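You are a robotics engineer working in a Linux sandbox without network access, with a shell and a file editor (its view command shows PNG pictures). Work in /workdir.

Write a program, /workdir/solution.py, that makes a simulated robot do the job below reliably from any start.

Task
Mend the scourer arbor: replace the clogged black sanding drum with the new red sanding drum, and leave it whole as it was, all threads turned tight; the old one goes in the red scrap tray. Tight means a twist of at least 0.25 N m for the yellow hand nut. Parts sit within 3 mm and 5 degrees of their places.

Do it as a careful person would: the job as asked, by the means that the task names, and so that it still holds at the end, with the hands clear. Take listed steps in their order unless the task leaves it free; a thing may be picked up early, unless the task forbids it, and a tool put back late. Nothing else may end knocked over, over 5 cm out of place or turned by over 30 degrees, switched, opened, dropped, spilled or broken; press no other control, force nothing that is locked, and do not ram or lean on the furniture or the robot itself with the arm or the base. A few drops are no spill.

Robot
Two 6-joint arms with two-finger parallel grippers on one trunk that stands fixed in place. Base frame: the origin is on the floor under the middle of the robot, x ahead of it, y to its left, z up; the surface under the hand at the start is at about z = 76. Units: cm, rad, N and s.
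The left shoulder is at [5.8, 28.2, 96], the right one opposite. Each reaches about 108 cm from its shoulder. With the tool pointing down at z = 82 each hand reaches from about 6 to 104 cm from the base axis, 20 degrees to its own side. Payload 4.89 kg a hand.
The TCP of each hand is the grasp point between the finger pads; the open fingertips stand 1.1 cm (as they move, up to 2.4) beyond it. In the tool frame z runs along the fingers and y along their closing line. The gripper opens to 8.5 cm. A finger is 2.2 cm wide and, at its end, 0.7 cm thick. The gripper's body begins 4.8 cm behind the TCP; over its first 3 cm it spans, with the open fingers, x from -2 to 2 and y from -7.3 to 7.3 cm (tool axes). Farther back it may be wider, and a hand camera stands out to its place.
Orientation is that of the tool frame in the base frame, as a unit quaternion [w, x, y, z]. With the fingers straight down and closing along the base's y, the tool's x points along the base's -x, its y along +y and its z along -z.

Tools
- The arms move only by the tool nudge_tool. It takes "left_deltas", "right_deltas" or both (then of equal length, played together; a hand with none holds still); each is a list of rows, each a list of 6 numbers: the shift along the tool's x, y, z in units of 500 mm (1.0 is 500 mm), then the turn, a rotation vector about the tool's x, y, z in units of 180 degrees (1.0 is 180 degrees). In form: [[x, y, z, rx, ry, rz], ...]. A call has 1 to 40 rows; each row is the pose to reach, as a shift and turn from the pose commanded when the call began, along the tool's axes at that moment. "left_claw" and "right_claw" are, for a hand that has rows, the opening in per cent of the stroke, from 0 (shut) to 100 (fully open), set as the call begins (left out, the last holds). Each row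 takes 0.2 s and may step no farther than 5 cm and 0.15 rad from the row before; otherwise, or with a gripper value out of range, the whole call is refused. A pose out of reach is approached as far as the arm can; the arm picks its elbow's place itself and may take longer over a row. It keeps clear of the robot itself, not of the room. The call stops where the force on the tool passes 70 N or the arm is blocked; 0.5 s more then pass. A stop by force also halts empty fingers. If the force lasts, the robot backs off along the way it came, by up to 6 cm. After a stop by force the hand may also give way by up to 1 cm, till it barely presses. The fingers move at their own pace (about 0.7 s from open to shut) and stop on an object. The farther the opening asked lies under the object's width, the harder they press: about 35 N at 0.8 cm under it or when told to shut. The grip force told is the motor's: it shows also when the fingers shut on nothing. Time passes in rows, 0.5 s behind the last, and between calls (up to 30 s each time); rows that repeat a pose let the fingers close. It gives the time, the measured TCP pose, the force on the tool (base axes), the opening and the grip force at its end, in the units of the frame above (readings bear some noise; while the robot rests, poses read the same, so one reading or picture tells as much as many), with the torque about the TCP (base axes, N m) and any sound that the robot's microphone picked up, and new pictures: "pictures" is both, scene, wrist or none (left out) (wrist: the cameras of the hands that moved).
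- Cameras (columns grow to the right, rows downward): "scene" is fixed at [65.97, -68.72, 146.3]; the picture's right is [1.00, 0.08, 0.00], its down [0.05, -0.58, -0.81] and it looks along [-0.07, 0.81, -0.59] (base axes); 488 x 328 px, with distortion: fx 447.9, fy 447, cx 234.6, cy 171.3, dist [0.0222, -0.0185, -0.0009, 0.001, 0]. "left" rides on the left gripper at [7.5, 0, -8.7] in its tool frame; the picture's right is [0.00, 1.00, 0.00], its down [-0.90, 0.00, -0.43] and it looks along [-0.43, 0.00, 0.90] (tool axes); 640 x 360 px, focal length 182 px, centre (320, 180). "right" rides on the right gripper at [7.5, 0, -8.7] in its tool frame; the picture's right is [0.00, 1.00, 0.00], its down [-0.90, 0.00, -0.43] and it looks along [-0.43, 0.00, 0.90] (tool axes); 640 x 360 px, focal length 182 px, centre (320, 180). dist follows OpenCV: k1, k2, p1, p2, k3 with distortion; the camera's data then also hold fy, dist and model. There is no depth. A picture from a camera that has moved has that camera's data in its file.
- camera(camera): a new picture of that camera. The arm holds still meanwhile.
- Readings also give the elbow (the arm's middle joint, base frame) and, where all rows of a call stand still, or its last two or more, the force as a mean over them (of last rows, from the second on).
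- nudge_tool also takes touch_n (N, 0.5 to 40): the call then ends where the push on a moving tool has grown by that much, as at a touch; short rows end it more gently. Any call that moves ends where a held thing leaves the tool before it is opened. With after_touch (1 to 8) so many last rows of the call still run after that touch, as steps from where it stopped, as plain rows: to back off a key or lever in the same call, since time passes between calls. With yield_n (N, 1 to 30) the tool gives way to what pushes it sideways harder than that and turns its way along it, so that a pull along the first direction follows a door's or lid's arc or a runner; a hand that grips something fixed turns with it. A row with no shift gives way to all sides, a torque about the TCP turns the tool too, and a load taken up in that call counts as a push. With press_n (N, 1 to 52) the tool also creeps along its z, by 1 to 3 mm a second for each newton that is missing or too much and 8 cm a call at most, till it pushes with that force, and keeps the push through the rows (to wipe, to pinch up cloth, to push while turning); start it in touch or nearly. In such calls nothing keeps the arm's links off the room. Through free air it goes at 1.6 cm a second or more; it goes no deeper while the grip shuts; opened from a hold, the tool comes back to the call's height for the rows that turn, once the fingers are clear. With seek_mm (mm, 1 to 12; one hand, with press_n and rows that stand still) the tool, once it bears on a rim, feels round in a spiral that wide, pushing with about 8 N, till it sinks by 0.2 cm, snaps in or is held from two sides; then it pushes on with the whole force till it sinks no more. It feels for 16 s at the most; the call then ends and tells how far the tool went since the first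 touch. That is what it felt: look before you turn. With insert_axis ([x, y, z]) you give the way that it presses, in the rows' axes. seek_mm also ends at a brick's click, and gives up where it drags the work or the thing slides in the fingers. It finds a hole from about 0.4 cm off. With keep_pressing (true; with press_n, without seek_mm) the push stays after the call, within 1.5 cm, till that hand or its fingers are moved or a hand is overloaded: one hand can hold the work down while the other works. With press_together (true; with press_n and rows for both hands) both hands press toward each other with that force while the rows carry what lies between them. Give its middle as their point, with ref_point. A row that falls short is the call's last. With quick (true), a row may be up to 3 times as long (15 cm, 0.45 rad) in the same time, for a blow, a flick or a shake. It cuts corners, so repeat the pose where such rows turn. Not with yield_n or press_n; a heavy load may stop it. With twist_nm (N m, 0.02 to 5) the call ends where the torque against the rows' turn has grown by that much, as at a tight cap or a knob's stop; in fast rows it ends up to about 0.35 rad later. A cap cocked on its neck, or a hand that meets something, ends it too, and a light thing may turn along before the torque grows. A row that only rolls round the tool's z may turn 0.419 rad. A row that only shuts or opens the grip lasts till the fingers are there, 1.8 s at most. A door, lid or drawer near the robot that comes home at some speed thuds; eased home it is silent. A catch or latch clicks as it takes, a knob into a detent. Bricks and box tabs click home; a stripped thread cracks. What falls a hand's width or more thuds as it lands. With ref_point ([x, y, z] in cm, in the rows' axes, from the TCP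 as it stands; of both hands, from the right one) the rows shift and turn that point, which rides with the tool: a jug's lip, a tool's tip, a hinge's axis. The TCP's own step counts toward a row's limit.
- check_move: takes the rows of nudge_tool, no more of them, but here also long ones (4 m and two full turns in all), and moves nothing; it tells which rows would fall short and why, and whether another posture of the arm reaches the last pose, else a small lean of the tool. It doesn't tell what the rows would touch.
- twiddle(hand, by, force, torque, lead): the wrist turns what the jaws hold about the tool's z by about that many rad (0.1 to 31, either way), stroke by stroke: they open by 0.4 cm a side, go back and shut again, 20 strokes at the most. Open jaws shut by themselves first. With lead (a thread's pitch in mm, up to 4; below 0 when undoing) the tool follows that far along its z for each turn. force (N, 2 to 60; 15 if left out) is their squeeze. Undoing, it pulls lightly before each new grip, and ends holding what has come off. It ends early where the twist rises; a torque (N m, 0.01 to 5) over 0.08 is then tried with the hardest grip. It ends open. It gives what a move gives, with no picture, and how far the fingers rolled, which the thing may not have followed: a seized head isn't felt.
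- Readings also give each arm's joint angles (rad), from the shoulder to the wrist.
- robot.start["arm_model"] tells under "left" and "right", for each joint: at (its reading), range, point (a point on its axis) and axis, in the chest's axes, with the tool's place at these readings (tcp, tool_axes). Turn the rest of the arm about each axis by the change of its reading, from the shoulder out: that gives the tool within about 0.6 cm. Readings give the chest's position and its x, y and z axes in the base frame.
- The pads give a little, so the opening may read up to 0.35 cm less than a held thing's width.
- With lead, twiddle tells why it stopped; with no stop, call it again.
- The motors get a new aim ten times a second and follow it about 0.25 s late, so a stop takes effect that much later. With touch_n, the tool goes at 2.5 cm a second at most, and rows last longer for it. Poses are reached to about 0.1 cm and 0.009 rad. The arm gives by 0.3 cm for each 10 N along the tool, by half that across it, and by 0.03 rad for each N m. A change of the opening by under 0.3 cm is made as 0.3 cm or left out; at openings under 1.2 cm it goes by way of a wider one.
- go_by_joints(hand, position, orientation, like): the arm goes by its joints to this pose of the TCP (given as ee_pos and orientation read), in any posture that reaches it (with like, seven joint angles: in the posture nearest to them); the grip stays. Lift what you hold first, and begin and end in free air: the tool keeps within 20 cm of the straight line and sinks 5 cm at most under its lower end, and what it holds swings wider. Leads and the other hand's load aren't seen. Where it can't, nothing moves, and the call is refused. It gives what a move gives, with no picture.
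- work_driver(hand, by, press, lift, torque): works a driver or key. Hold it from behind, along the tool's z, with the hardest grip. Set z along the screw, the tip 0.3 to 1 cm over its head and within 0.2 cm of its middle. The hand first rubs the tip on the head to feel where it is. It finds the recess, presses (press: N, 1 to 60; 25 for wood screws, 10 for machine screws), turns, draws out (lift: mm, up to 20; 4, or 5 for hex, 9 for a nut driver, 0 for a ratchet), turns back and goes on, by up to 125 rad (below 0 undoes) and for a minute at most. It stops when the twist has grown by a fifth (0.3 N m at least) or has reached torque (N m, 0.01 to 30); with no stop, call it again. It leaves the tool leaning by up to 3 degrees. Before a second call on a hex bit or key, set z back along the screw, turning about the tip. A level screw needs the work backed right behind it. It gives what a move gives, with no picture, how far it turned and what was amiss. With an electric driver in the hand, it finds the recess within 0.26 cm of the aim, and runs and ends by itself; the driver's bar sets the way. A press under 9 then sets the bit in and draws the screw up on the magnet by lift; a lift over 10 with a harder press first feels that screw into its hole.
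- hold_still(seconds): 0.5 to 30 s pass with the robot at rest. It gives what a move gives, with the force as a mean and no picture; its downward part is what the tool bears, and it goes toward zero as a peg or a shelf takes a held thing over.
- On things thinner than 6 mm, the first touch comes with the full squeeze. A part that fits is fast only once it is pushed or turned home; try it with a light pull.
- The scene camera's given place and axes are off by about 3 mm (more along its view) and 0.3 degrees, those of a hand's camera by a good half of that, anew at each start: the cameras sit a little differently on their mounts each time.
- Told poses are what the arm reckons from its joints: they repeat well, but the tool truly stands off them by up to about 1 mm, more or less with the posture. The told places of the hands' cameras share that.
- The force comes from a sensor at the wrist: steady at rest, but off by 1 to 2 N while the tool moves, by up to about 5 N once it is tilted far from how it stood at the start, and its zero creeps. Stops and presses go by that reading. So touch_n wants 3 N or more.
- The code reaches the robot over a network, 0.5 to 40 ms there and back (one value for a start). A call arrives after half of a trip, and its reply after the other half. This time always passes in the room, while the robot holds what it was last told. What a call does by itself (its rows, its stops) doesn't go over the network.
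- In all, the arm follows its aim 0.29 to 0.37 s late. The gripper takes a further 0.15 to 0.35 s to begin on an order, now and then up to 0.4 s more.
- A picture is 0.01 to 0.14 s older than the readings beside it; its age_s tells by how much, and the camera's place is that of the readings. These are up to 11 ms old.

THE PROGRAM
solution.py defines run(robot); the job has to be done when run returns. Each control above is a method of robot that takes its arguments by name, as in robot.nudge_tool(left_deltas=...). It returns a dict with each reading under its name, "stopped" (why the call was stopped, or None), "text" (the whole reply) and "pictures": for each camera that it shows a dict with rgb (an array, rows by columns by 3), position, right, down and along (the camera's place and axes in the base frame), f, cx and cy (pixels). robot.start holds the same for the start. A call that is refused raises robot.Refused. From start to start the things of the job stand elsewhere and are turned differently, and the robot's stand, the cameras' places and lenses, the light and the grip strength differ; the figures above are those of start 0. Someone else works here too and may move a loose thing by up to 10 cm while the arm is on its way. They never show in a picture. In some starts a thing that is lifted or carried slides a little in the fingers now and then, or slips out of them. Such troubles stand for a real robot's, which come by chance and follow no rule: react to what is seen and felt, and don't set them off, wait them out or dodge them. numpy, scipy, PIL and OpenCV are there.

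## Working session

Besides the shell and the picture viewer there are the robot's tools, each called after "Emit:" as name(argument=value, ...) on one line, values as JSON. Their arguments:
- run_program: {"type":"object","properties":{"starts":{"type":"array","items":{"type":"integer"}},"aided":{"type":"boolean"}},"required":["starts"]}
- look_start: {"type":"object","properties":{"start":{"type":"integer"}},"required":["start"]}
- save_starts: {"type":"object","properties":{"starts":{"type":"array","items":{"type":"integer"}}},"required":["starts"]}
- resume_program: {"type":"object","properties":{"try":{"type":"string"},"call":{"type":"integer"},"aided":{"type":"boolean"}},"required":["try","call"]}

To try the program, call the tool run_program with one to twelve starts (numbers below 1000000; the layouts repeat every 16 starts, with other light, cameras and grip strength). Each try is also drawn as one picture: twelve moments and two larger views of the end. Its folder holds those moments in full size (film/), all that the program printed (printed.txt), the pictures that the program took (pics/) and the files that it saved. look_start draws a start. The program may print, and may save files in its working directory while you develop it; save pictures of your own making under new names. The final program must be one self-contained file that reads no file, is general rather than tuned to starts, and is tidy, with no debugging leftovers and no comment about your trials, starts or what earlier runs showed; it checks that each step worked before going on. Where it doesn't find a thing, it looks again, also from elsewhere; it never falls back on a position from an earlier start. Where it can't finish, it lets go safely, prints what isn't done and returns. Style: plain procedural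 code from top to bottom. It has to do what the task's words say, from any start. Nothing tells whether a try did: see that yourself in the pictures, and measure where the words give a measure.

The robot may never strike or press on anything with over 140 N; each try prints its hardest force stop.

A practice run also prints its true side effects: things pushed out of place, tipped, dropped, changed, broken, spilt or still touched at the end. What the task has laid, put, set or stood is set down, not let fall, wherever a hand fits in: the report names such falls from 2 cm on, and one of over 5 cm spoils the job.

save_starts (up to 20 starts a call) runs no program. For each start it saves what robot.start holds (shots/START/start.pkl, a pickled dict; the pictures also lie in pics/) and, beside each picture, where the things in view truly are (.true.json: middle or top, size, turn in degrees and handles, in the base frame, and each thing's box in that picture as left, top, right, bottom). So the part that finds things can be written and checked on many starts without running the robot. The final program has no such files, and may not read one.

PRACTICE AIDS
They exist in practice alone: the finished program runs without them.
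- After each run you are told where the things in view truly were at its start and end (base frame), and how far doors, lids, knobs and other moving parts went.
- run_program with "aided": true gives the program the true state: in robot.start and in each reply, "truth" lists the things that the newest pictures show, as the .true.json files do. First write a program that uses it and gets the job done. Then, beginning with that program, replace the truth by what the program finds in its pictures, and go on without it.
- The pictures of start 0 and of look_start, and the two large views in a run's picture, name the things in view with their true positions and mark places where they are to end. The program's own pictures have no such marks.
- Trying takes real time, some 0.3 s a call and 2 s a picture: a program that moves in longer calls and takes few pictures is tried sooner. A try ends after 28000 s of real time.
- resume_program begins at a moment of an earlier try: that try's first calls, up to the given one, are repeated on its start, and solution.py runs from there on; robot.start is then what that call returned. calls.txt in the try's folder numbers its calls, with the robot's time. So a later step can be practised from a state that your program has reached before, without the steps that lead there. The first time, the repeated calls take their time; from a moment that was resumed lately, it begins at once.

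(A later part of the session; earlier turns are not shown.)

```bash
cd /workdir && sed -n 1,420p solution.py
```

```text
"""Mends the scourer arbor.

The nut and the parts under it are taken off and parked on the bench, the clogged drum goes
into the scrap tray, and the stack is rebuilt on the new drum and screwed tight.
The right hand does the work; the left one only brings back parts that stray beyond its reach.
Lengths are in cm and angles in degrees. A part's place is the middle of its foot.
"""
import itertools

import cv2
import numpy as np
from scipy import ndimage
from scipy.optimize import least_squares
from scipy.spatial.transform import Rotation

UP = np.array([0.0, 0.0, 1.0])
BENCH = 76.0
SIDES = {"right": 1, "left": -1}  # the left arm is the mirror image of the right one
SHOULDER = np.array([5.8, -28.2, 96.0])
REST = np.array([30.0, -40.0, BENCH + 46])
ARM_BASE = np.array([6.0, -42.0, 96.0])  # where the axes of the arm's first two joints cross
FOLDED, REACH = 20.0, 80.0  # the wrist's first joint moves freely between these distances from it
UPRIGHT_REACH = 87.0  # level distance from it up to which the upright hand can lift a part over the rod
WRIST_RADIUS = 8.5
WOOD = np.array([0.17, -0.29, 4.7])  # log red/green, log blue/green and log brightness
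ROD = 16.3  # height of the rod's end and of the tight nut's top
THREAD_START = 15.3  # height of the nut's foot where its thread begins to bite
SEATED = 0.9  # a part seen less than this over its seat is taken to rest on it
PITCH_MM = 1.5
TWIST = 0.4
OPEN = 8.5
FIRM, LIGHT = 1.0, 0.5  # how far the jaws are set under a part's width
HOVER = 4.5
TRIES = 9

# A posture is the hand's yaw and tilt. The low parts are held aslant, so the rod passes the palm.
UPRIGHT = (-90.0, 0.0)
SLANTED = (-90.0, 45.0)
LEAN = -25.0  # this tilt keeps the wrist off the arbor when a part lies at its foot
QUARTER_TURN = (-35.0, 55.0)  # between these tilts the hand can swing close to the bench

# seat: height of the foot on the arbor. rims: radii of the edges on the top face. bands: radii
# and colours on the top face. low: height of the fingertips over the foot. squeeze: the grip
# for moving it along the rod; light for soft parts, whose hole would close up.
NUT = dict(width=3.8, height=1.9, seat=14.4, rims=(1.81, 0.55), bands=((1.2, "yellow"),), hole=(0.05, 0.25),
           posture=UPRIGHT, low=0.45, squeeze=FIRM)
FLANGE = dict(width=4.2, height=1.0, seat=13.4, rims=(2.02, 0.65), bands=((1.4, "dark"),), hole=(-0.5, -0.2),
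              posture=UPRIGHT, low=0.22, squeeze=FIRM)
FELT = dict(width=5.6, height=2.0, seat=11.4, rims=(2.6, 0.6), bands=((1.3, "pale"), (2.1, "pale")),
            hole=(0.05, 0.25), posture=UPRIGHT, low=0.3, squeeze=LIGHT)
SPACER = dict(width=3.2, height=1.2, rims=(1.57, 0.62), bands=((1.1, "pale"),), hole=(0.05, 0.25),
              low=0.22, squeeze=FIRM)
DRUM = dict(width=5.6, height=3.0, seat=3.6, posture=SLANTED, low=0.3)
PARTS = {
    "nut": NUT,
    "nut's hub": dict(NUT, rims=(1.1, 0.55)),  # it shows only when the nut lies upside down
    "flange": FLANGE,
    "felt bob": FELT,
    "upper spacer": dict(SPACER, seat=10.2, posture=UPRIGHT),
    "blue drum": dict(DRUM, width=5.0, height=2.4, seat=7.8, rims=(1.57, 2.12, 0.6),
                      bands=((1.95, "blue"),), hole=(0.05, 0.2), squeeze=LIGHT),
    "lower spacer": dict(SPACER, seat=6.6, posture=SLANTED),
    "old drum": dict(DRUM, rims=(2.45, 0.65), bands=((1.2, "dark"), (2.1, "dark")), hole=(-0.5, -0.2), squeeze=FIRM),
    "new drum": dict(DRUM, rims=(1.84, 2.38, 0.6), bands=((2.25, "red"),), hole=(0.05, 0.2), squeeze=LIGHT),
}
KNOB = 1.25  # thickness of the nut's knurled part, above its hub
KEPT = ["nut", "flange", "felt bob", "upper spacer", "blue drum", "lower spacer"]
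TRAY_RADIUS, TRAY_HEIGHT, TRAY_FLOOR = 8.0, 3.0, 0.4
PLATE_HEIGHT = 1.0
PARKING_RING = 15.0  # parts wait about this far from the arbor, which leaves room around its plate
UNSEEN_HEIGHT = 12.0  # assumed for whatever stands beyond the part of the bench that was seen
FINGER_ROW = 203  # the fingers show below this row of the hand camera's picture
HELD_ROW, PALM_ROW = 172, 280  # and a held drum and the palm below these
VIEWPOINTS = [(-4, -10, 32), (-4, 14, 30), (4, -24, 28), (3, 4, 27), (-12, -2, 32)]

now = {}


class Trouble(Exception):
    """A step didn't work; it can be tried again after a new look."""


class Failed(Exception):
    """The job can't be finished."""


# ---------------------------------------------------------------- moving

def call(control, **arguments):
    now["reply"] = getattr(now["robot"], control)(**arguments)
    return now["reply"]


def reading(what):
    """The last reading of the working hand."""
    return now["reply"][f"{now['hand']}_{what}"]


def own(place):
    """A place that belongs to the right arm, as it is for the working one."""
    return place * (1, SIDES[now["hand"]], 1)


def pose():
    w, x, y, z = reading("orientation")
    return np.array(reading("ee_pos"), float), Rotation.from_quat([x, y, z, w]).as_matrix()


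def tool_axes(posture):
    return Rotation.from_euler("ZY", posture, degrees=True).as_matrix() @ np.diag([-1.0, 1.0, -1.0])


def read_posture():
    """The hand's yaw, counted on past a half turn as the wrist is wound, and its tilt."""
    axes = pose()[1]
    joints = reading("joint angles")
    yaw = np.degrees(np.arctan2(-axes[0, 1], axes[1, 1]))
    yaw += 360 * round((SIDES[now["hand"]] * np.degrees(joints[0] - joints[-1]) - yaw) / 360)
    return np.array([yaw, np.degrees(np.arctan2(axes[2, 0], -axes[2, 2]))])


def fingertip(opening):
    """How far the fingertips stand beyond the TCP; they swing forward as they close."""
    return np.sqrt(5.67 ** 2 - (opening / 2 - 0.55) ** 2) - 3.2


def gripping():
    return reading("grip_force") > 1.2 and reading("gripper_width") > 2.5


def play(rows, **options):
    """Runs rows on the working arm. Tells whether they ended at a touch that was asked for."""
    deltas = {now["hand"] + "_deltas": [list(map(float, row)) for row in rows]}
    stopped = call("nudge_tool", **deltas, **options)["stopped"] or ""
    if "left the tool" in stopped:
        call("hold_still", seconds=1.5)
    if now["held"] and not gripping():
        raise Trouble("it slipped out of the fingers")
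    if "blocked" in stopped or (stopped and not options):
        raise Trouble("the arm was stopped on its way")
    return bool(stopped)


def follow(stops, step):
    """Goes in straight lines from stop to stop; each is a place of the TCP and a posture."""
    way = [np.r_[pose()[0], read_posture()]]
    for place, posture in stops:
        stop = np.r_[place, posture]
        count = int(max(np.linalg.norm((stop - way[-1])[:3]) / step, np.linalg.norm((stop - way[-1])[3:]) / 7.5)) + 1
        way += [*np.linspace(way[-1], stop, count + 1)[1:], stop]
    for part in np.array_split(way[1:], (len(way) - 2) // 23 + 1):
        start, axes = pose()
        turns = [Rotation.from_matrix(axes.T @ tool_axes(point[3:])).as_rotvec() for point in part]
        play(np.c_[(part[:, :3] - start) @ axes / 50, np.array(turns) / np.pi])
        if np.linalg.norm(pose()[0] - part[-1, :3]) > 1.5:
            raise Trouble("the arm fell short of its goal")


def move(target, posture, step=3.5):
    follow([(target, posture)], step)


def shift(way, step, **options):
    """Shifts the hand without turning it. Tells whether it ended at a touch."""
    count = min(int(np.linalg.norm(way) / step) + 1, 38)
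    rows = [np.r_[pose()[1].T @ way * k / count / 50, 0, 0, 0] for k in range(1, count + 1)]
    return play(rows + rows[-1:], **options)


def set_jaws(opening):
    now["held"] = None
    play(np.zeros((4, 6)), **{now["hand"] + "_claw": float(np.clip(100 * opening / OPEN, 0, 100))})


def use_hand(hand):
    """Makes a hand the working one, after drawing the other up and out of the way."""
    if hand != now["hand"]:
        tcp, posture = pose()[0], read_posture()
        above = within_reach(np.r_[tcp[:2], max(tcp[2], BENCH + 26)], posture)
        follow([(above, posture), (own(REST), (0, 0))], 3.5)
        now["hand"] = hand


# ---------------------------------------------------------------- keeping clear of things

def hand_points(tcp, posture, opening):
    """Points that fill slices through the fingers, the palm, the camera and the wrist."""
    half = opening / 2
    slices = [(fingertip(opening), -1.1, 1.1, half + 0.7), (-1.5, -1.3, 1.3, half + 1.8),
              (-4.8, -2, 2, half + 3.1), (-8, -2, 2, half + 3.1), (-8, -5.6, 9.7, 3.8),
              (-12, -5.6, 9.7, 3.8), (-17, -5, 5, 5), (-23, -5, 5, 5)]
    return tcp + np.array([(x, y, z) for z, back, front, side in slices
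                           for x in np.linspace(back, front, int(front - back) // 2 + 2)
                           for y in np.linspace(-side, side, 7)]) @ tool_axes(posture).T


def cells_of(places):
    """Where places lie in the maps of the bench."""
    return tuple(np.clip(np.round(places - now["arbor"])[..., :2].astype(int) + 60, 0, 120).T)


def from_plate(places):
    """How far places lie outside the outline of the arbor's plate; below zero on it."""
    axes, sides = now["plate"]
    return (np.abs((places - now["arbor"])[..., :2] @ axes) - sides / 2).max(axis=-1)


def intrusions(points, margin, but=None):
    """How deep points lie under the tops of known things near them, and of unseen ones."""
    known = np.where(from_plate(points) < margin, PLATE_HEIGHT, -np.inf)
    discs = [(now["arbor"], 2.8, ROD)]
    discs += [(place, PARTS[name]["width"] / 2, PARTS[name]["height"])
              for name, place in now["places"].items() if name != but]
    if now["tray"] is not None and but != "tray":
        discs.append((now["tray"], TRAY_RADIUS - margin, TRAY_HEIGHT))
    for centre, radius, height in discs:
        near = distance(points, centre) < radius + margin
        known[near] = np.maximum(known[near], height)
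    unseen = np.where(now["beyond"][cells_of(points)] > 0, UNSEEN_HEIGHT, -np.inf)
    return now["arbor"][2] + np.array([known, unseen]) - points[:, 2]


def wrist_joints(tcp, posture):
    """Points along the wrist, from its last joint to its first; it stands out backward and to the arm's own side."""
    fingers, side = tool_axes(posture)[:, 2], SIDES[now["hand"]]
    last = tcp - 24.2 * fingers
    x, y, _ = last - own(ARM_BASE)
    bearing = np.arctan2(y, x) - side * np.arcsin(min(13.4 / np.hypot(x, y), 1))
    right = np.array([np.sin(bearing), -np.cos(bearing), 0])
    back = np.cross(fingers, right)
    middle = last + 10 * back / np.linalg.norm(back)
    return np.vstack([np.linspace(last, middle, 4), np.linspace(middle, middle + 12.7 * side * right, 4)])


def stretch(tcp, posture):
    """How far a pose lies beyond the arm's easy reach; below zero where it is too near."""
    span = np.linalg.norm(wrist_joints(tcp, posture)[-1] - own(ARM_BASE))
    return span - np.clip(span, FOLDED, REACH)


def within_reach(tcp, posture):
    """A place of the TCP, moved toward the robot or away from it if the arm's reach demands it."""
    return tcp - (1.5 * stretch(tcp, posture), 0, 0)


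def far_left(place):
    """Whether a place lies beyond the reach of the upright right hand, and nearer to the left one."""
    return place[1] > 0 and distance(place, ARM_BASE) > UPRIGHT_REACH


def wrist_shortfall(tcp, posture):
    """How much too low the wrist would be."""
    joints = wrist_joints(tcp, posture)
    tops = np.clip(now["beyond"][cells_of(joints)], TRAY_HEIGHT, UNSEEN_HEIGHT)
    tops[distance(joints, now["arbor"]) < WRIST_RADIUS + 2] = ROD
    return (now["arbor"][2] + tops + WRIST_RADIUS - joints[:, 2]).max()


def travel(target, posture):
    """Goes up as far as is needed to clear everything on the way, across, and down."""
    start, begin = pose()[0], read_posture()
    opening = reading("gripper_width")
    level = now["arbor"][2] + HOVER + 2
    across = np.linspace(np.r_[start[:2], begin], np.r_[target[:2], posture], 25)
    for x, y, *between in across:
        tcp = within_reach(np.r_[x, y, level], between)
        depth = intrusions(hand_points(tcp, between, opening), 2.0).max()
        level += max(0, 2.7 + depth, 1 + wrist_shortfall(tcp, between))
    stops = [(within_reach(np.r_[x, y, level], between), between) for x, y, *between in across[::4]]
    # Where the straight way across stays within reach, only its two corners are needed.
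    if max(stretch(np.r_[x, y, max(level, start[2], target[2])], between) for x, y, *between in across) < 1:
        stops = [stop for stop, end in ((stops[0], start), (stops[-1], target)) if level > end[2] + 0.3]
    follow(stops + [(target, posture)], 3.0 if now["held"] else 3.5)


def grip_offset(name, tilt):
    """Where the foot of a well held part is, from the TCP, in the tool's axes."""
    part = PARTS[name]
    tip = np.array([-1.1 * tilt / 45, 0.0, fingertip(part["width"])])
    height = part["low"] + (1.1 - abs(tip[0])) * np.sin(np.radians(abs(tilt)))
    return tip - tool_axes((0, tilt)).T @ UP * height


def grip_point(name, place, posture):
    return place - tool_axes(posture) @ grip_offset(name, posture[1])


def crowding(name, place, posture, but=None):
    """Zero where the arm reaches a part at this place and the open hand has room around it."""
    tcp = grip_point(name, place, posture)
    points = hand_points(tcp, posture, PARTS[name]["width"] + 2)
    known, unseen = np.maximum(intrusions(points, 0.8, but or name) + 0.5, 0)
    return (known.sum() + np.sum(now["beyond"][cells_of(points[unseen > 0])] ** 2) / 50
            + 100 * max(abs(stretch(tcp + UP * height, posture)) for height in (0, ROD + 3))
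            + 1000 * (wrist_shortfall(tcp, posture) > 0))


def postures_at(place, tilt):
    """The postures of one tilt that the wrist can take at a place, those first that turn a carried part least."""
    side, (x, y, _) = SIDES[now["hand"]], place - own(SHOULDER)
    best = read_posture()[0] if now["held"] else side * UPRIGHT[0]
    yaws = side * (np.arange(-135, -89, 15) if tilt > 10 else np.arange(-180, 211, 15))
    return [(float(yaw), tilt) for yaw in sorted(yaws, key=lambda yaw: abs(yaw - best))
            if abs(yaw - np.degrees(np.arctan2(y, x))) < 162]


def free_yaw(name, place, tilts):
    """A yaw at which the hand has room around a part in each of these tilts, or None."""
    return next((yaw for yaw, _ in postures_at(place, max(tilts))
                 if all(crowding(name, place, (yaw, tilt)) == 0 for tilt in tilts)), None)


def parking_spot(name, tilts):
    """A bare spot near the arbor, and a yaw at which the hand has room there in these tilts."""
    arbor = now["arbor"]
    spots = grid(arbor, 30, 1.0)
    disc = np.vstack([ring(radius, 0, 20) for radius in (1, 2.5, 4, 5)])
    spots = spots[(share_of(now["overview"], "wood", spots, disc) > 0.93) & (from_plate(spots) > 4.5)]
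    costs = np.abs(distance(spots, arbor) - PARKING_RING) - 5 * np.sqrt(now["inland"][cells_of(spots)])
    costs += 4 * np.maximum(now["beyond"][cells_of(spots)] + 11, 0)
    if now["hand"] == "left":
        costs += 100 * (distance(spots, ARM_BASE) > UPRIGHT_REACH - 2)
    for place in now["places"].values():
        costs += 8 * np.maximum(9.5 - distance(spots, place), 0)
    for place in now["shunned"]:
        costs += 100 * (distance(spots, place) < 6)
    for spot in spots[np.argsort(costs)]:
        if (yaw := free_yaw(name, spot, tilts)) is not None:
            return spot, yaw
    raise Trouble("there is no room to put it down")


# ---------------------------------------------------------------- seeing

def ramp(values, zero, one):
    return np.clip((values - zero) / (one - zero), 0, 1)


def distance(places, place):
    return np.linalg.norm((places - place)[..., :2], axis=-1)


def ring(radius, height, count=16):
    angles = np.arange(count) * 2 * np.pi / count
    return np.c_[radius * np.cos(angles), radius * np.sin(angles), np.full(count, float(height))]


def grid(centre, span, step):
    offsets = np.arange(-span, span + step / 2, step)
    return centre + np.stack(np.meshgrid(offsets, offsets, [0.0], indexing="ij"), -1).reshape(-1, 3)


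def placed_camera(picture, mount):
    """A picture's camera, corrected by a shift and a turn of its mount."""
    axes = np.array([picture["right"], picture["down"], picture["along"]], float)
    return dict(position=picture["position"] + mount[:3] @ axes,
                axes=Rotation.from_rotvec(mount[3:]).as_matrix() @ axes,
                focal=picture["f"], centre=np.array([picture["cx"], picture["cy"]]))


def analyse(picture):
    """A picture's camera, its edges, and how well each pixel fits each colour of the job."""
    rgb = cv2.GaussianBlur(picture["rgb"].astype(np.float32), (0, 0), 0.5)
    logs = np.log(rgb + 4)
    tint = np.dstack([logs[..., 0] - logs[..., 1], logs[..., 2] - logs[..., 1], logs.mean(axis=2)])
    red, blue, light = np.moveaxis(tint - now["wood"].astype(np.float32), 2, 0)
    grey = ramp(blue - red, 0.14, 0.26) * ramp(red, -0.42, -0.32) * ramp(red, 0.2, 0.1)
    wood = ramp(np.abs(blue - red - 0.15 * light), 0.32, 0.24) * ramp(np.abs(red), 0.2, 0.13)
    colours = dict(wood=wood,
                   yellow=ramp(blue, -0.14, -0.3) * ramp(np.abs(red), 0.28, 0.18),
                   red=ramp(red, 0.2, 0.38),
                   blue=ramp(blue - red, 0.8, 1.05),
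                   teal=ramp(red, -0.24, -0.32) * ramp(blue, 0.15, 0.28) * ramp(blue, 0.65, 0.55),
                   pale=grey * ramp(light, -0.4, -0.12), dark=grey * ramp(light, -0.12, -0.35),
                   light=light, tint=tint)
    slopes = [cv2.Sobel(np.sqrt(rgb + 10), -1, *order, ksize=1) / 2 for order in ((1, 0), (0, 1))]
    mount = now["mount"] if now["hand"] == "right" else np.zeros(6)
    return dict(placed_camera(picture, mount), picture=picture, colours=colours, slopes=slopes)


def look():
    return analyse(now["robot"].camera(camera=now["hand"])["pictures"][now["hand"]])


def look_from(place, posture):
    """A picture from a place, or from as near to it as the arm reaches; an empty hand opens for it."""
    travel(within_reach(place, posture), posture)
    if not now["held"] and reading("gripper_width") < OPEN - 0.5:
        set_jaws(OPEN)
    return look()


def project(view, points):
    local = (points - view["position"]) @ view["axes"].T
    return view["focal"] * local[..., :2] / np.maximum(local[..., 2:], 1e-3) + view["centre"]


def sample(image, pixels):
    """An image's values at a table of pixel positions; zero outside it."""
    pixels = np.clip(pixels - 0.5, -9, 9999).astype(np.float32)
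    return np.concatenate([cv2.remap(image, pixels[k:k + 30000], None, cv2.INTER_LINEAR)
                           for k in range(0, len(pixels), 30000)])


def share_of(view, colour, places, points):
    """For each place, the mean of a colour over points that are given from that place."""
    return sample(view["colours"][colour], project(view, places[:, None] + points)).mean(axis=1)


def hide_fingers(view, gap=0):
    """Blanks the rows that show the hand, but for a gap of so many columns between the open fingers."""
    for colour in view["colours"].values():
        colour[FINGER_ROW:, :320 - gap // 2] = colour[FINGER_ROW:, 320 + gap // 2:] = colour[PALM_ROW:] = 0
    return view


def face_match(view, name, places):
    """For each place, how well the picture shows the colours of the part's top face there."""
    part = PARTS[name]
    return np.min([share_of(view, colour, places, ring(radius, part["height"]))
```

```bash
cd /workdir && sed -n 420,780p solution.py
```

```text
    return np.min([share_of(view, colour, places, ring(radius, part["height"]))
                   for radius, colour in part["bands"]], axis=0)


def rim_strength(view, name, places):
    """For each place and each point on the part's rims, the slope of the picture across the rim."""
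    part = PARTS[name]
    points = np.vstack([ring(radius, part["height"], round(28 * radius)) for radius in part["rims"]])
    middle = places.mean(axis=0)
    along = project(view, middle + points + 0.01 * np.cross(UP, points)) - project(view, middle + points)
    along /= np.linalg.norm(along, axis=1, keepdims=True)
    pixels = project(view, places[:, None] + points)
    across = sample(view["slopes"][0], pixels) * along[:, 1:] - sample(view["slopes"][1], pixels) * along[:, :1]
    return np.linalg.norm(across, axis=2)


def fit_part(view, name, guess, span, depth=0.0):
    """The place near a guess, and within depth of its height, where the rims lie best on the edges."""
    sight = guess + UP * PARTS[name]["height"] - view["position"]
    ways = np.array([[1, 0, 0], [0, 1, 0], 5 * sight / abs(sight[2])])
    step, sideways, deep = 0.08, round(span / 0.08), round(depth / 0.4)
    place = guess
    for _ in range(4):
        offsets = itertools.product(*[range(-count, count + 1) for count in (sideways, sideways, deep)])
        places = place + step * np.array(list(offsets)) @ ways
        place = places[np.sqrt(rim_strength(view, name, places)).mean(axis=1).argmax()]
        step, sideways, deep = step / 2.2, 2, 2 if depth else 0
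    return place if (rim_strength(view, name, place[None]) > 0.3).mean() > 0.6 else None


def on_ground(places):
    """The same places at the height of the bench, the arbor's plate or the tray's floor."""
    heights = PLATE_HEIGHT * (from_plate(places) < 0) + TRAY_FLOOR * in_tray(places)
    return np.c_[places[:, :2], now["arbor"][2] + heights]


def behind_rod(view, places):
    sights = np.linspace(places, view["position"], 40)
    return ((distance(sights, now["arbor"]) < 0.9) & (sights[..., 2] < now["arbor"][2] + ROD + 0.5)).any(axis=0)


def find_loose(view, name, places):
    """The best of these places for a part lying flat, by its face, its hole and the ground around, or None."""
    part = PARTS[name]
    places = on_ground(places)
    places = places[(face_match(view, name, places) > 0.6) & (distance(places, now["arbor"]) > 2.5)]
    places = places[~behind_rod(view, places + UP * part["height"])]
    if len(places) == 0:
        return None

    def on_ring(colour, radius, height=part["height"]):
        return sample(view["colours"][colour], project(view, places[:, None] + ring(radius, height)))

    band = on_ring("tint", part["bands"][-1][0])
    own = band.mean(axis=1, keepdims=True)
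    uneven = np.linalg.norm(band - own, axis=2).mean(axis=1)
    outline = ramp(np.linalg.norm(on_ring("tint", part["width"] / 2 + 0.6) - own, axis=2), 0.08, 0.2).mean(axis=1)
    darker = np.sort(on_ring("light", 1.1), axis=1)[:, 2] - on_ring("light", 0.15).mean(axis=1)
    grounds = [("wood", True), ("teal", from_plate(places) < 4)]
    if now["tray"] is not None:
        grounds.append(("red", distance(places, now["tray"]) < 12))
    ground = np.max([on_ring(colour, part["width"] / 2 + 0.6, height).T * near
                     for colour, near in grounds for height in (0, part["height"])], axis=0).mean(axis=0)
    scores = (face_match(view, name, places) * ramp(darker, *part["hole"]) * ramp(outline, 0.55, 0.85)
              * ramp(ground, 0.5, 0.8) * ramp(uneven, 0.4, 0.2))
    scores -= 0.3 * (now["beyond"][cells_of(places)] > 0) * (outline * ground < 0.9)  # print can look like a part
    best = np.argmax(scores + 0.1 * darker - 0.3 * uneven)
    return places[best] if scores[best] > 0.5 else None


def find_on_rod(view, name, highest):
    """The part's place on the arbor's rod, up to a height, or None."""
    heights = np.arange(PARTS[name]["seat"] - 0.3, highest, 0.05)
    places = now["arbor"] + heights[:, None] * UP
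    strength = rim_strength(view, name, places)
    scores = np.sqrt(strength).mean(axis=1) * (face_match(view, name, places) > 0.62)
    best = scores.argmax()
    return places[best] if scores[best] > 0 and (strength[best] > 0.3).mean() > 0.5 else None


def colour_map(view, colour, height, step):
    """Where a colour is, seen from above at a height, on a grid around the arbor; and that grid."""
    places = grid(now["arbor"] + UP * height, 60, step)
    places = places.reshape(round(np.sqrt(len(places))), -1, 3)
    return sample(view["colours"][colour], project(view, places)) > 0.5, places


def largest_patch(view, colour, height, step):
    seen, places = colour_map(view, colour, height, step)
    labels = ndimage.label(ndimage.binary_opening(seen))[0]
    largest = 1 + np.bincount(labels.ravel(), minlength=2)[1:].argmax()
    return ndimage.binary_fill_holes(labels == largest), places


def contrast(view, places, patch):
    """How much a patch of a grid of places differs in tint from what lies around it."""
    around = ndimage.binary_dilation(patch, iterations=4) & ~ndimage.binary_dilation(patch, iterations=2)
    inner, outer = (sample(view["colours"]["tint"], project(view, places[area][:, None])) for area in (patch, around))
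    return np.median(np.linalg.norm(outer - np.median(inner, axis=0), axis=2))


def find_askew(view, name):
    """Patches on the bench with the part's colour and size, however it lies.

    Gives the place of each and, for a part on its side, the hand's yaw that spans its width.
    """
    part, eye = PARTS[name], view["position"]
    seen, places = colour_map(view, part["bands"][-1][1], 1.5, 0.2)
    known = [(now["arbor"] + UP * z, 2.8 if z < part["seat"] else 0.7) for z in range(3, 17)]
    known += [(place + UP * PARTS[other]["height"], PARTS[other]["width"] / 2)
              for other, place in now["places"].items() if other != name]
    for centre, radius in known:
        scale = (places[0, 0, 2] - eye[2]) / (centre[2] - eye[2])
        seen &= distance(places, eye + scale * (centre - eye)) > scale * radius + 0.2
    labels, count = ndimage.label(ndimage.binary_opening(ndimage.binary_fill_holes(seen), iterations=2))
    found = []
    for label in range(1, count + 1):
        middle, sides, turn = cv2.minAreaRect(places[labels == label][:, :2].astype(np.float32))
        place = np.r_[middle, now["arbor"][2]]
        fits = 0.8 < max(sides) / part["width"] < 1.3 and min(sides) > 0.7 * part["height"]
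        if fits and now["inland"][cells_of(place)] > 2 and contrast(view, places, labels == label) > 0.25:
            on_side = min(sides) < (part["width"] + part["height"]) / 2
            found.append((place, turn + 90 * (sides[0] > sides[1]) if on_side else None))
    return found


def note_tray(view, last_row=FINGER_ROW):
    """Renews the tray's place and the hand's yaw that spans its length, if it shows whole above a row."""
    patch, places = largest_patch(view, "red", TRAY_HEIGHT / 2, 0.25)
    if patch.any():
        centre, sides, turn = cv2.minAreaRect(places[patch][:, :2].astype(np.float32))
        pixels = project(view, places[patch])
        whole = pixels.min() > 2 and pixels[:, 0].max() < 638 and pixels[:, 1].max() < last_row - 2
        if whole and 8.5 < min(sides) and 11.5 < max(sides) < 19:
            now["tray"], now["tray yaw"] = np.r_[centre, now["arbor"][2]], turn + 90 * (sides[0] > sides[1])


def in_tray(places):
    return now["tray"] is not None and distance(places, now["tray"]) < 4.5


def find_arbor(views):
    """The arbor's rough place, from its plate, its blue drum and its nut, or None."""
    places = grid(np.array([60.0, 0.0, BENCH]), 45, 0.75)
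    scores = [share_of(view, "teal", places, ring(4.3, PLATE_HEIGHT))
              + share_of(view, "yellow", places, ring(1.1, ROD, 8))
              + share_of(view, "blue", places, ring(1.0, 9.0, 8)) / 2
              + share_of(view, "wood", places, ring(9.5, 0)) / 2 for view in views]
    best = np.sum(scores, axis=0).argmax()
    return places[best] if np.max(scores, axis=0)[best] > 1.25 else None


# ---------------------------------------------------------------- measuring the arbor and the bench

def locate_arbor():
    """Finds the arbor roughly, confirms it from above, and takes the bench's colour from that picture."""
    guess = find_arbor([analyse(picture) for picture in now["robot"].start["pictures"].values()])
    stands = itertools.cycle([(55, -15), (45, 5), (68, -5), (40, -25), (60, 15)])
    for _ in range(8):
        stand = np.r_[next(stands), BENCH + 34] if guess is None else guess + VIEWPOINTS[0]
        move(within_reach(stand, (0, 0)), (0, 0))
        view = hide_fingers(look())
        earlier, guess = guess, find_arbor([view])
        if earlier is not None and guess is not None and distance(guess, earlier) < 5:
            around = np.vstack([ring(radius, 0, 40) for radius in (9, 11, 13)])
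            now["wood"] = np.median(sample(view["colours"]["tint"], project(view, guess + around[None]))[0], axis=0)
            now["arbor"] = guess
            return
    raise Failed("the arbor was not found")


def sight_nut(target, posture, span):
    """Looks at the tight nut from a pose. Gives the picture and the nut's place by that picture."""
    for aside in (0, 0.6, -0.6):
        move(target + (aside, aside, abs(aside)), posture)
        view = look()
        places = grid(now["arbor"] + UP * PARTS["nut"]["seat"], span, 0.15)
        match = face_match(view, "nut", places)
        nut = fit_part(view, "nut", places[match >= 0.9 * match.max()].mean(axis=0), 0.6, 0.4 * span)
        if nut is not None:
            return view, nut
    raise Failed("the nut was not seen on the arbor")


def measure_arbor():
    """Feels the nut's height, and sights it from several sides to learn how the camera sits on the hand."""
    seat = UP * PARTS["nut"]["seat"]
    for height, span in ((27, 4), (23, 1.5)):
        now["arbor"] = sight_nut(now["arbor"] + UP * height, (0, 0), span)[1] - seat
    set_jaws(1.6)
    move(now["arbor"] + UP * (ROD + 5.5), (0, 0))
    if not (feel_down(4, force=3) or feel_down(4, force=3)):
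        raise Failed("the nut was not felt")
    now["arbor"][2] = pose()[0][2] - fingertip(1.6) - ROD
    shift(UP * 2.5, 1.5)
    set_jaws(OPEN)
    sights = [sight_nut(now["arbor"] + UP * (ROD + 4.5), (yaw, 0), 1) for yaw in (80, 0, -90)]
    for posture in (SLANTED, UPRIGHT):
        for height in (3.5, 0.3):
            sights.append(sight_nut(grip_point("nut", now["arbor"] + seat + UP * height, posture), posture, 1))
        shift(UP * 3.5, 2)
    sights.append(sight_nut(now["arbor"] + VIEWPOINTS[0], (0, 0), 1))  # from afar, a tilt differs from a shift
    top = UP * PARTS["nut"]["height"]
    pixels = [project(view, nut + top) for view, nut in sights]

    def misfits(unknown):
        centre, mount = unknown[:3], unknown[3:]
        errors = [project(placed_camera(view["picture"], mount), centre + top) - pixel
                  for (view, _), pixel in zip(sights, pixels)]
        return np.r_[np.ravel(errors) / 0.4, mount[:3] / 0.2, mount[3:] / 0.004,
                     (centre - now["arbor"] - seat)[2] / 0.04]

    solved = least_squares(misfits, np.r_[now["arbor"] + seat, np.zeros(6)], loss="soft_l1", f_scale=2).x
    now["mount"] = solved[3:]
    now["arbor"][:2] = solved[:2]
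    for posture, (view, _) in ((SLANTED, sights[-4]), (UPRIGHT, sights[-2])):
        nut = fit_part(analyse(view["picture"]), "nut", now["arbor"] + seat, 0.5)
        if nut is None:
            raise Failed("the views of the nut don't agree")
        now["rod"][posture] = nut - seat


def map_bench():
    """Notes the plate's outline, how far inside the bench each place is, and how far beyond the clear space."""
    move(now["arbor"] + VIEWPOINTS[0], (0, 0))
    view = hide_fingers(look())
    teal, places = colour_map(view, "teal", PLATE_HEIGHT, 0.25)
    offsets = (places - now["arbor"])[ndimage.binary_opening(teal) & (distance(places, now["arbor"]) < 9)]
    if len(offsets) < 300:
        raise Failed("the arbor's plate was not seen")
    _, sides, turn = cv2.minAreaRect(offsets[:, :2].astype(np.float32))
    now["plate"] = Rotation.from_euler("z", turn, degrees=True).as_matrix()[:2, :2], np.array(sides) + 0.3
    bench = largest_patch(view, "wood", 0, 1.0)[0]
    now["inland"] = ndimage.distance_transform_edt(bench)
    clear = np.maximum.accumulate(bench[::-1], axis=0)[::-1]  # the bench in view, and the air before it
    now["beyond"] = ndimage.distance_transform_edt(~clear) - ndimage.distance_transform_edt(clear)


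def on_bench(view):
    """The places of a fine grid that the picture shows to lie on the bench."""
    bench, places = largest_patch(view, "wood", 0, 0.35)
    near = ndimage.distance_transform_edt(~bench) * 0.35 < 2
    return places[near | in_tray(places)]


def tried_at(place):
    """The yaws of the grips that have been tried at a place for the present part."""
    return [yaw for earlier, yaw in now["tried"] if distance(earlier, place) < 2]


def still_likely(places):
    """Leaves out the places where so many grips have failed that what shows there can't be the part."""
    failures = sum((distance(places, earlier) < 2 for earlier, _ in now["tried"]), np.zeros(len(places)))
    return places[failures < 5]


def find_parts(view, name):
    """Renews the places of the loose parts from a picture. Tells whether it shows the named part."""
    places = now["places"]
    found = {other: find_loose(view, other, grid(place, 1.4, 0.35)) for other, place in places.items()}
    places.update({other: place for other, place in found.items() if place is not None})
    for other in dict.fromkeys([name, *places] if now["on rod"] is None else places):
        if found.get(other) is None:
            spots = on_bench(view)
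            for third, place in places.items():
                spots = spots[distance(spots, place) < 13 if third == other else distance(spots, place) > 3.2]
            found[other] = find_loose(view, other, still_likely(spots))
            if found[other] is not None:
                places[other] = found[other]
    return now["on rod"] is not None or found[name] is not None


def survey(name):
    """Finds the tray and the loose parts anew, and looks from more places until it sees the named part."""
    use_hand("right")
    now.update({"on rod": None, "askew": False})
    if name in now["places"] and len(tried_at(now["places"][name])) > 1:
        del now["places"][name]  # its place is in doubt, so the whole bench is searched
    views = []
    for viewpoint in VIEWPOINTS:
        views.append(hide_fingers(look_from(now["arbor"] + viewpoint, (0, 0)), gap=124))
        note_tray(views[-1])
        if len(views) == 1:
            now["overview"] = views[0]
            if name not in now["places"] and len(tried_at(now["arbor"])) < 3:
                now["on rod"] = find_on_rod(views[0], name, PARTS[name]["seat"] + 1.3)
        if find_parts(views[-1], name) and now["tray"] is not None:
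            return
    if now["tray"] is None:
        raise Failed("the tray was not found")
    patches = np.array([place for view in views for place, _ in find_askew(view, name)]).reshape(-1, 3)
    patches = [place for place in still_likely(patches) if (distance(patches, place) < 2).sum() > 1]
    if patches:
        now["places"][name], now["askew"] = min(patches, key=lambda place: len(tried_at(place))), True
        return
    now["places"].pop(name, None)
    now["on rod"] = find_on_rod(views[0], name, ROD + 0.5)
    if now["on rod"] is None:
        raise Failed(f"the {name} was not found")


# ---------------------------------------------------------------- handling a part

def held_place():
    tcp, axes = pose()
    return tcp + axes @ now["offset"]


def close_on(name, place, firmly=False):
    part = PARTS[name]
    for _ in range(2):
        set_jaws(part["width"] - (FIRM if firmly else part["squeeze"]))
        if gripping() and reading("gripper_width") < part["width"] + 0.4:
            tcp, axes = pose()
            now["held"], now["offset"], now["false slide"] = name, axes.T @ (place - tcp) * (1, 0, 1), 0.0
            now["level"] = 5.0 * round(read_posture()[1] / 5)  # the hand's tilt at which the part lies flat
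            now["places"].pop(name, None)
            return
    set_jaws(part["width"] + 1.5)
    raise Trouble("the fingers did not close on it")


def see_grip():
    """Sees where the held part sits between the fingers. Tells whether it was seen."""
    view, expected = look(), held_place()
    seen = fit_part(view, now["held"], expected, 1.2, 1.6)
    if seen is None:
        return False
    sight = seen + UP * PARTS[now["held"]]["height"] - view["position"]
    sight /= -sight[2]
    level = seen + sight * (seen[2] - expected[2])
    # Seen from the side, a slide down the fingers shows as a shift; from above, only in the part's size.
    if np.linalg.norm(sight[:2]) > 0.4:
        slide, least = (expected - level)[:2] @ sight[:2] / (sight[:2] @ sight[:2]), 0.33
    else:
        slide, least = expected[2] - seen[2] - now["false slide"], 0.9
    tcp, axes = pose()
    now["offset"] = axes.T @ (level + sight * slide * (abs(slide) > least) - tcp)
    return True


def feel_down(way, step=0.12, force=3.5):
    """Lowers the hand by way or until it touches. Tells whether it touched."""
    return way > 0.02 and shift(-UP * way, step, touch_n=force)


def hover_over(name, posture):
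    """Brings the open hand over a part that lies flat. Gives the picture from there and the part's exact place."""
    place = now["places"][name]
    now["tried"].append((place, posture[0]))
    travel(grip_point(name, place, posture) + UP * HOVER, posture)
    set_jaws(PARTS[name]["width"] + 2)
    view = look()
    place = find_loose(view, name, grid(place, 2, 0.2))
    place = None if place is None else fit_part(view, name, place, 0.6)
    if place is None:
        raise Trouble("it is not where it was seen")
    return view, place


def grasp(name, place, target, posture):
```

```bash
cd /workdir && sed -n 780,1110p solution.py
```

```text
def grasp(name, place, target, posture):
    """Comes down to a place of the TCP and closes the fingers on a part there."""
    move(target + UP * (HOVER - 1), posture)
    if feel_down(pose()[0][2] - target[2], 0.35, 5):
        raise Trouble("the fingers met something on the way down")
    close_on(name, place)


def pick(name, place, posture):
    """Takes a part off the bench with a grip that is true enough to fit it."""
    grasp(name, place, grip_point(name, place, posture), posture)
    # It still lies on the bench, so any slide that its size suggests now is an error of measurement.
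    if (seen := fit_part(look(), name, place, 1.2, 1.6)) is not None:
        now["false slide"] = place[2] - seen[2]
    shift(UP * 1.5, 0.5)
    if not see_grip() or np.linalg.norm(now["offset"] - grip_offset(name, posture[1])) > 0.6:
        raise Trouble("it sits badly in the fingers")


def gather(name):
    """Takes up a loose part by feel, however it lies, after a look from straight above."""
    width, rough = PARTS[name]["width"], now["places"][name]
    view = hide_fingers(look_from(rough + (0, -7.5, ROD + 8), UPRIGHT))
    patches = [patch for patch in find_askew(view, name) if distance(patch[0], rough) < 3]
    place, across = min(patches, key=lambda patch: distance(patch[0], rough), default=(rough, None))
    on_side = across is not None
    if in_tray(place) and not on_side:
        across = now["tray yaw"]
    liked = 0.0
    if far_left(place):
        use_hand("left")
    elif name == "old drum" and far_left(now["tray"]):
        liked = SLANTED[1]  # aslant, the hand reaches farther

    def apart(yaw, other):
        return abs((yaw - other + 90) % 180 - 90)

    def cost(posture):
        repeats = sum(apart(posture[0], yaw) < 25 for yaw in tried_at(place))
        misfit = 0 if across is None else apart(posture[0], across)
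        return crowding(name, place, posture) + 10 * repeats + misfit + abs(posture[1] - liked) / 20

    tilts = (0.0, LEAN) if on_side else (0.0, LEAN, SLANTED[1])
    posture = min((posture for tilt in tilts for posture in postures_at(place, tilt)), key=cost)
    now["tried"].append((place, posture[0]))
    # Near unseen things, which may overhang, the hand feels its way in from afar and leaves along its fingers.
    way_in = tool_axes(posture)[:, 2] * (18 if now["beyond"][cells_of(place)] > -4 else 1)
    travel(grip_point(name, place, posture) + UP * HOVER - way_in, posture)
    set_jaws(width + 2.4)
    if shift(way_in, 0.5, touch_n=4):
        shift(-way_in / 3, 1.5)
        raise Trouble("the hand met something on the way down")
    feel_down(HOVER + 1.5, 0.25, 4)
    shift(UP * (fingertip(width) - fingertip(width + 2.4) + 0.2), 0.5)
    close_on(name, np.r_[place[:2], (pose()[0] + tool_axes(posture) @ grip_offset(name, posture[1]))[2]], firmly=True)
    if on_side:
        now["level"] = SLANTED[1]
    shift(UP * 3.5, 0.5)
    shift(-way_in / 2, 1.0)


def set_down(place, posture, play_room, leeway):
    """Lowers the held part onto a place and lets go. Keeps hold and tells so if it touches too early."""
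    name = now["held"]
    travel(place + UP * HOVER - tool_axes(posture) @ now["offset"], posture)
    see_grip()
    touched = feel_down(held_place()[2] - place[2] - 0.8, 0.4) or feel_down(2.5)
    if not touched or held_place()[2] - place[2] > leeway:
        shift(UP * 3, 1)
        return False
    now["places"][name], now["tried"] = np.r_[held_place()[:2], place[2]], []
    set_jaws(PARTS[name]["width"] + play_room)
    shift(UP * HOVER, 1.5)
    return True


def park(later=()):
    """Puts the held part down where the hand will have room to take it again, also in the later tilts."""
    name, tilt = now["held"], now["level"]
    tilts = {tilt, PARTS[name]["posture"][1], *later} if now["hand"] == "right" else {tilt}
    for leeway in (0.9, 2.0, 3.5):
        spot, yaw = parking_spot(name, tilts)
        now["shunned"].append(spot)
        if set_down(spot, (yaw, tilt), 1.6, leeway):
            now["shunned"].clear()
            return
    raise Trouble("it did not come to rest on the bench")


def turn_nut_over(place):
    """Rights the upturned nut by two quarter turns, standing it on its rim between them."""
    yaw = free_yaw("nut", place, QUARTER_TURN)
    if yaw is None:
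        gather("nut")
        park(QUARTER_TURN)
        return
    begin, end = [(yaw, tilt) for tilt in QUARTER_TURN]
    heights = KNOB / 2, NUT["width"] / 2, NUT["height"] - KNOB / 2
    for corner, before, after in zip((0.8, -0.7), heights, heights[1:]):
        # The knob's middle is held near the corner of the pads that comes closest to the bench.
        knob = np.array([corner, 0, fingertip(NUT["width"]) - 0.25])
        target = place + UP * before - tool_axes(begin) @ knob
        travel(target + UP * HOVER, begin)
        grasp("nut", place, target, begin)
        shift(UP * 3, 0.5)
        move(place + UP * (after + 2.5) - tool_axes(end) @ knob, end, 1.0)
        if not feel_down(3.5):
            raise Trouble("it did not come to rest on the bench")
        set_jaws(NUT["width"] + 2)
        shift(UP * HOVER, 1.5)
    now["tried"] = []


def scrap():
    """Sets the held drum into the tray, after a last look at the tray from close by."""
    tilt = now["level"]
    note_tray(look_from(now["tray"] + (0, -12, ROD + 5), (-90, tilt)), HELD_ROW)
    place = now["tray"] + UP * TRAY_FLOOR
    posture = min(postures_at(place, tilt), key=lambda posture: crowding("old drum", place, posture, "tray"))
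    if crowding("old drum", place, posture, "tray") > (100 if tilt == 0 else 0):
        park()
    elif set_down(place, posture, 0.8, 1.2):
        now["scrapped"] = True
    else:
        raise Trouble("it did not come to rest on the tray's floor")


def seen_seated(name):
    return now["on rod"] is not None and now["on rod"][2] - now["arbor"][2] < PARTS[name]["seat"] + SEATED


def grip_on_rod(name):
    part = PARTS[name]
    posture, rod = part["posture"], now["rod"][part["posture"]]
    place = rod + UP * (part["seat"] if seen_seated(name) else now["on rod"][2] - rod[2])
    target = grip_point(name, place, posture)
    now["tried"].append((place, posture[0]))
    travel(grip_point(name, rod + UP * (ROD + 2), posture), posture)
    set_jaws(part["width"] + 2)
    if feel_down(pose()[0][2] - target[2] - 0.6, 0.5, 5) or feel_down(pose()[0][2] - target[2], 0.15, 5):
        if pose()[0][2] > target[2] + 0.25:
            raise Trouble("the fingers met something on the way down")
    close_on(name, place)


def lift_off_rod():
    """Draws the held part up off the rod. Tells whether it came free."""
    way = now["arbor"][2] + ROD + 1 - held_place()[2]
    return way < 0 or not shift(UP * way, 0.45, touch_n=12)


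def aim_at_rod(name):
    """Brings the held part's hole over the end of the rod."""
    posture = PARTS[name]["posture"]
    over = now["rod"][posture] + UP * (ROD + 0.7)
    travel(over + UP * 2 - tool_axes(posture) @ now["offset"], posture)
    for _ in range(4):
        if not see_grip():
            raise Trouble("it is not seen between the fingers")
        miss = over - held_place()
        if np.linalg.norm(miss[:2]) < 0.04 and abs(miss[2]) < 0.5:
            return
        shift(miss, 1)


def thread_on(name):
    """Lowers the held part along the rod until it rests, feeling for the hole where it catches."""
    height = THREAD_START if name == "nut" else PARTS[name]["seat"]
    rest = now["arbor"][2] + height
    stages = ((max(ROD - 3 - height, 0.7), 0.13), (0.7, 0.4), (-2.0, 0.12))
    gap = np.inf
    for _ in range(6):
        if not any(feel_down(held_place()[2] - rest - until, step) for until, step in stages):
            raise Trouble("it met nothing on the way down")
        earlier, gap = gap, held_place()[2] - rest
        if gap < 0.35:
            return
        if gap > earlier - 0.8:
            break
        play(np.zeros((3, 6)), press_n=7, seek_mm=4, insert_axis=[float(v) for v in pose()[1].T @ -UP])
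    if gap > 1.6 or name == "nut":
        raise Trouble("it does not slide down the rod")


def unscrew():
    for _ in range(5):
        if call("twiddle", hand="right", by=-31, lead=-PITCH_MM, force=30)["stopped"]:
            break
    close_on("nut", now["rod"][UPRIGHT] + UP * THREAD_START)


def tighten():
    """Screws the nut down, then turns it on by hair's breadths and notes the greatest twist that it bears."""
    now["held"], now["twist"] = None, 0.0
    for _ in range(5):
        if call("twiddle", hand="right", by=31, lead=PITCH_MM, force=30, torque=TWIST)["stopped"]:
            break
    idle = reading("wrist_torque")[2]
    close_on("nut", now["rod"][UPRIGHT] + UP * PARTS["nut"]["seat"])
    for _ in range(40):
        play([[0, 0, 0, 0, 0, 0.004 / np.pi]] * 2)
        turning = reading("wrist_torque")[2]
        call("hold_still", seconds=0.5)
        now["twist"] = max(now["twist"], turning - idle, reading("wrist_torque")[2] - idle)
        if now["twist"] > 0.33:
            return


def let_go():
    """Puts down whatever is still held, as safely as can be, and lifts the hand."""
    for tries_left in range(4, -1, -1):
        name, now["held"] = now["held"], None
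        try:
            call("hold_still", seconds=1.5)
            if name and gripping():
                now["held"] = name
                on_rod = distance(held_place(), now["arbor"]) < 2
                if tries_left > 1 and (lift_off_rod() if on_rod else held_place()[2] > now["arbor"][2] + 2.5):
                    park()
                else:
                    feel_down(held_place()[2] - now["arbor"][2] + 2, 0.4)
                    set_jaws(PARTS[name]["width"] + 1.6)
            shift(UP * 3, 1)
            return
        except Trouble:
            continue


# ---------------------------------------------------------------- the job

def take_off(name):
    if now["on rod"] is None:
        gather(name)
    else:
        grip_on_rod(name)
        if name == "nut":
            unscrew()
        if not lift_off_rod():
            raise Trouble("it binds on the rod")
    if name == "old drum":
        scrap()
    else:
        park()


def is_off(name):
    if name not in now["places"]:
        return False
    if name == "old drum":
        # One that fell into the tray is taken up and set down properly, if the fingers can get at it.
        return in_tray(now["places"][name]) and (now["scrapped"] or len(now["tried"]) > 2)
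    return from_plate(now["places"][name]) > PARTS[name]["width"] / 2 + 0.5 and not now["askew"]


def fetch(name):
    """Brings a loose part over the rod and tells so; one that lies badly for that is only laid out anew."""
    place, tilt = now["places"][name], PARTS[name]["posture"][1]
    yaw = free_yaw(name, place, [tilt])
    if yaw is None or tried_at(place) or not is_off(name):
        take_off(name)
        return False
    view, place = hover_over(name, (yaw, tilt))
    if name == "nut" and (upturned := fit_part(view, "nut's hub", place, 0.8)) is not None:
        turn_nut_over(upturned)
        return False
    pick(name, place, (yaw, tilt))
    aim_at_rod(name)
    return True


def put_on(name):
    if now["on rod"] is None:
        if not fetch(name):
            return
    elif name == "nut" or seen_seated(name):
        grip_on_rod(name)
    else:
        take_off(name)
        return
    thread_on(name)
    if name == "nut":
        tighten()
    set_jaws(PARTS[name]["width"] + 1.6)
    now["fitted"] = name


def is_on(name):
    """Whether the part has been both felt and seen on its seat, and the nut is tight."""
    return now["fitted"] == name and seen_seated(name) and (name != "nut" or now["twist"] > 0.3)


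def work_on(name, action, is_done):
    """Repeats an action on a part, each time after a new look, until a look shows it done."""
    now["tried"] = []
    for tries_left in range(TRIES, -1, -1):
        try:
            survey(name)
            if is_done(name):
                return
            if tries_left:
                action(name)
        except Trouble as trouble:
            print(f"The {name}: {trouble}. Looking again.")
            let_go()
    raise Failed(f"the {name} could not be brought to its place")


def run(robot):
    now.clear()
    now.update(robot=robot, reply=robot.start, hand="left", wood=WOOD, mount=np.zeros(6), rod={}, places={},
               tried=[], shunned=[], tray=None, held=None, fitted=None, scrapped=False, twist=0.0)
    steps = [(f"take off the {name}", name, take_off, is_off) for name in KEPT]
    steps.append(("put the old drum in the tray", "old drum", take_off, is_off))
    steps += [(f"fit the {name}", name, put_on, is_on) for name in ["new drum"] + KEPT[::-1]]
    steps.append(("see that the old drum is in the tray", "old drum", take_off, is_off))
    try:
        use_hand("right")
        locate_arbor()
        measure_arbor()
        map_bench()
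        survey("new drum")
        while steps:
            work_on(*steps[0][1:])
            steps.pop(0)
        print(f"Done: the arbor is whole, its nut bears {now['twist']:.2f} N m, and the old drum is in the tray.")
    except (Failed, Trouble, robot.Refused) as reason:
        print(f"Stopped: {reason}. Not done: {'; '.join(step[0] for step in steps)}.")
        try:
            let_go()
        except robot.Refused as reason:
            print(f"The hand could not let go: {reason}.")
```

```bash
cd /workdir && ls runs | tail -26 && cat runs/042_start151/printed.txt && tail -40 runs/042_start151/calls.txt | cut -c1-200 && ls runs/042_start151 runs/042_start151/pics | head -30
```

```text
040_start114
040_start124
041_start132
041_start133
041_start134
041_start135
041_start136
041_start137
041_start138
041_start139
041_start140
041_start141
041_start142
041_start143
042_start144
042_start145
042_start146
042_start147
042_start148
042_start149
042_start150
042_start151
042_start152
042_start153
042_start154
042_start155
The new drum: it slipped out of the fingers. Looking again.
Stopped: the new drum was not found. Not done: fit the new drum; fit the lower spacer; fit the blue drum; fit the upper spacer; fit the felt bob; fit the flange; fit the nut; see that the old drum is in the tray.
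150 494.0 s nudge_tool
151 496.6 s nudge_tool
152 496.6 s camera
153 499.1 s nudge_tool
154 499.1 s camera
155 502.1 s nudge_tool
156 504.7 s nudge_tool
157 506.6 s nudge_tool
158 508.3 s nudge_tool
159 513.0 s nudge_tool
160 515.1 s nudge_tool
161 515.1 s camera
162 516.3 s nudge_tool
163 516.3 s camera
164 521.0 s nudge_tool
165 522.7 s nudge_tool
166 522.8 s camera
167 523.9 s nudge_tool
168 526.8 s nudge_tool
169 529.3 s nudge_tool
170 529.3 s camera
171 531.1 s nudge_tool
172 531.2 s camera
173 533.5 s nudge_tool
174 535.5 s hold_still
175 537.6 s hold_still
176 539.2 s nudge_tool
177 543.0 s nudge_tool
178 545.2 s nudge_tool
179 545.2 s camera
180 547.7 s nudge_tool
181 547.7 s camera
182 551.1 s nudge_tool
183 551.1 s camera
184 553.9 s nudge_tool
185 554.0 s camera
186 556.0 s nudge_tool
187 556.0 s camera
188 559.3 s hold_still
189 560.9 s nudge_tool
runs/042_start151:
calls.txt
film
film.png
pics
printed.txt
solution.py

runs/042_start151/pics:
000_left.json
000_left.png
000_right.json
000_right.png
000_scene.json
000_scene.png
003_right.json
003_right.png
006_right.json
006_right.png
008_right.json
008_right.png
017_right.json
017_right.png
019_right.json
019_right.png
022_right.json
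022_right.png
024_right.json
024_right.png
026_right.json
```

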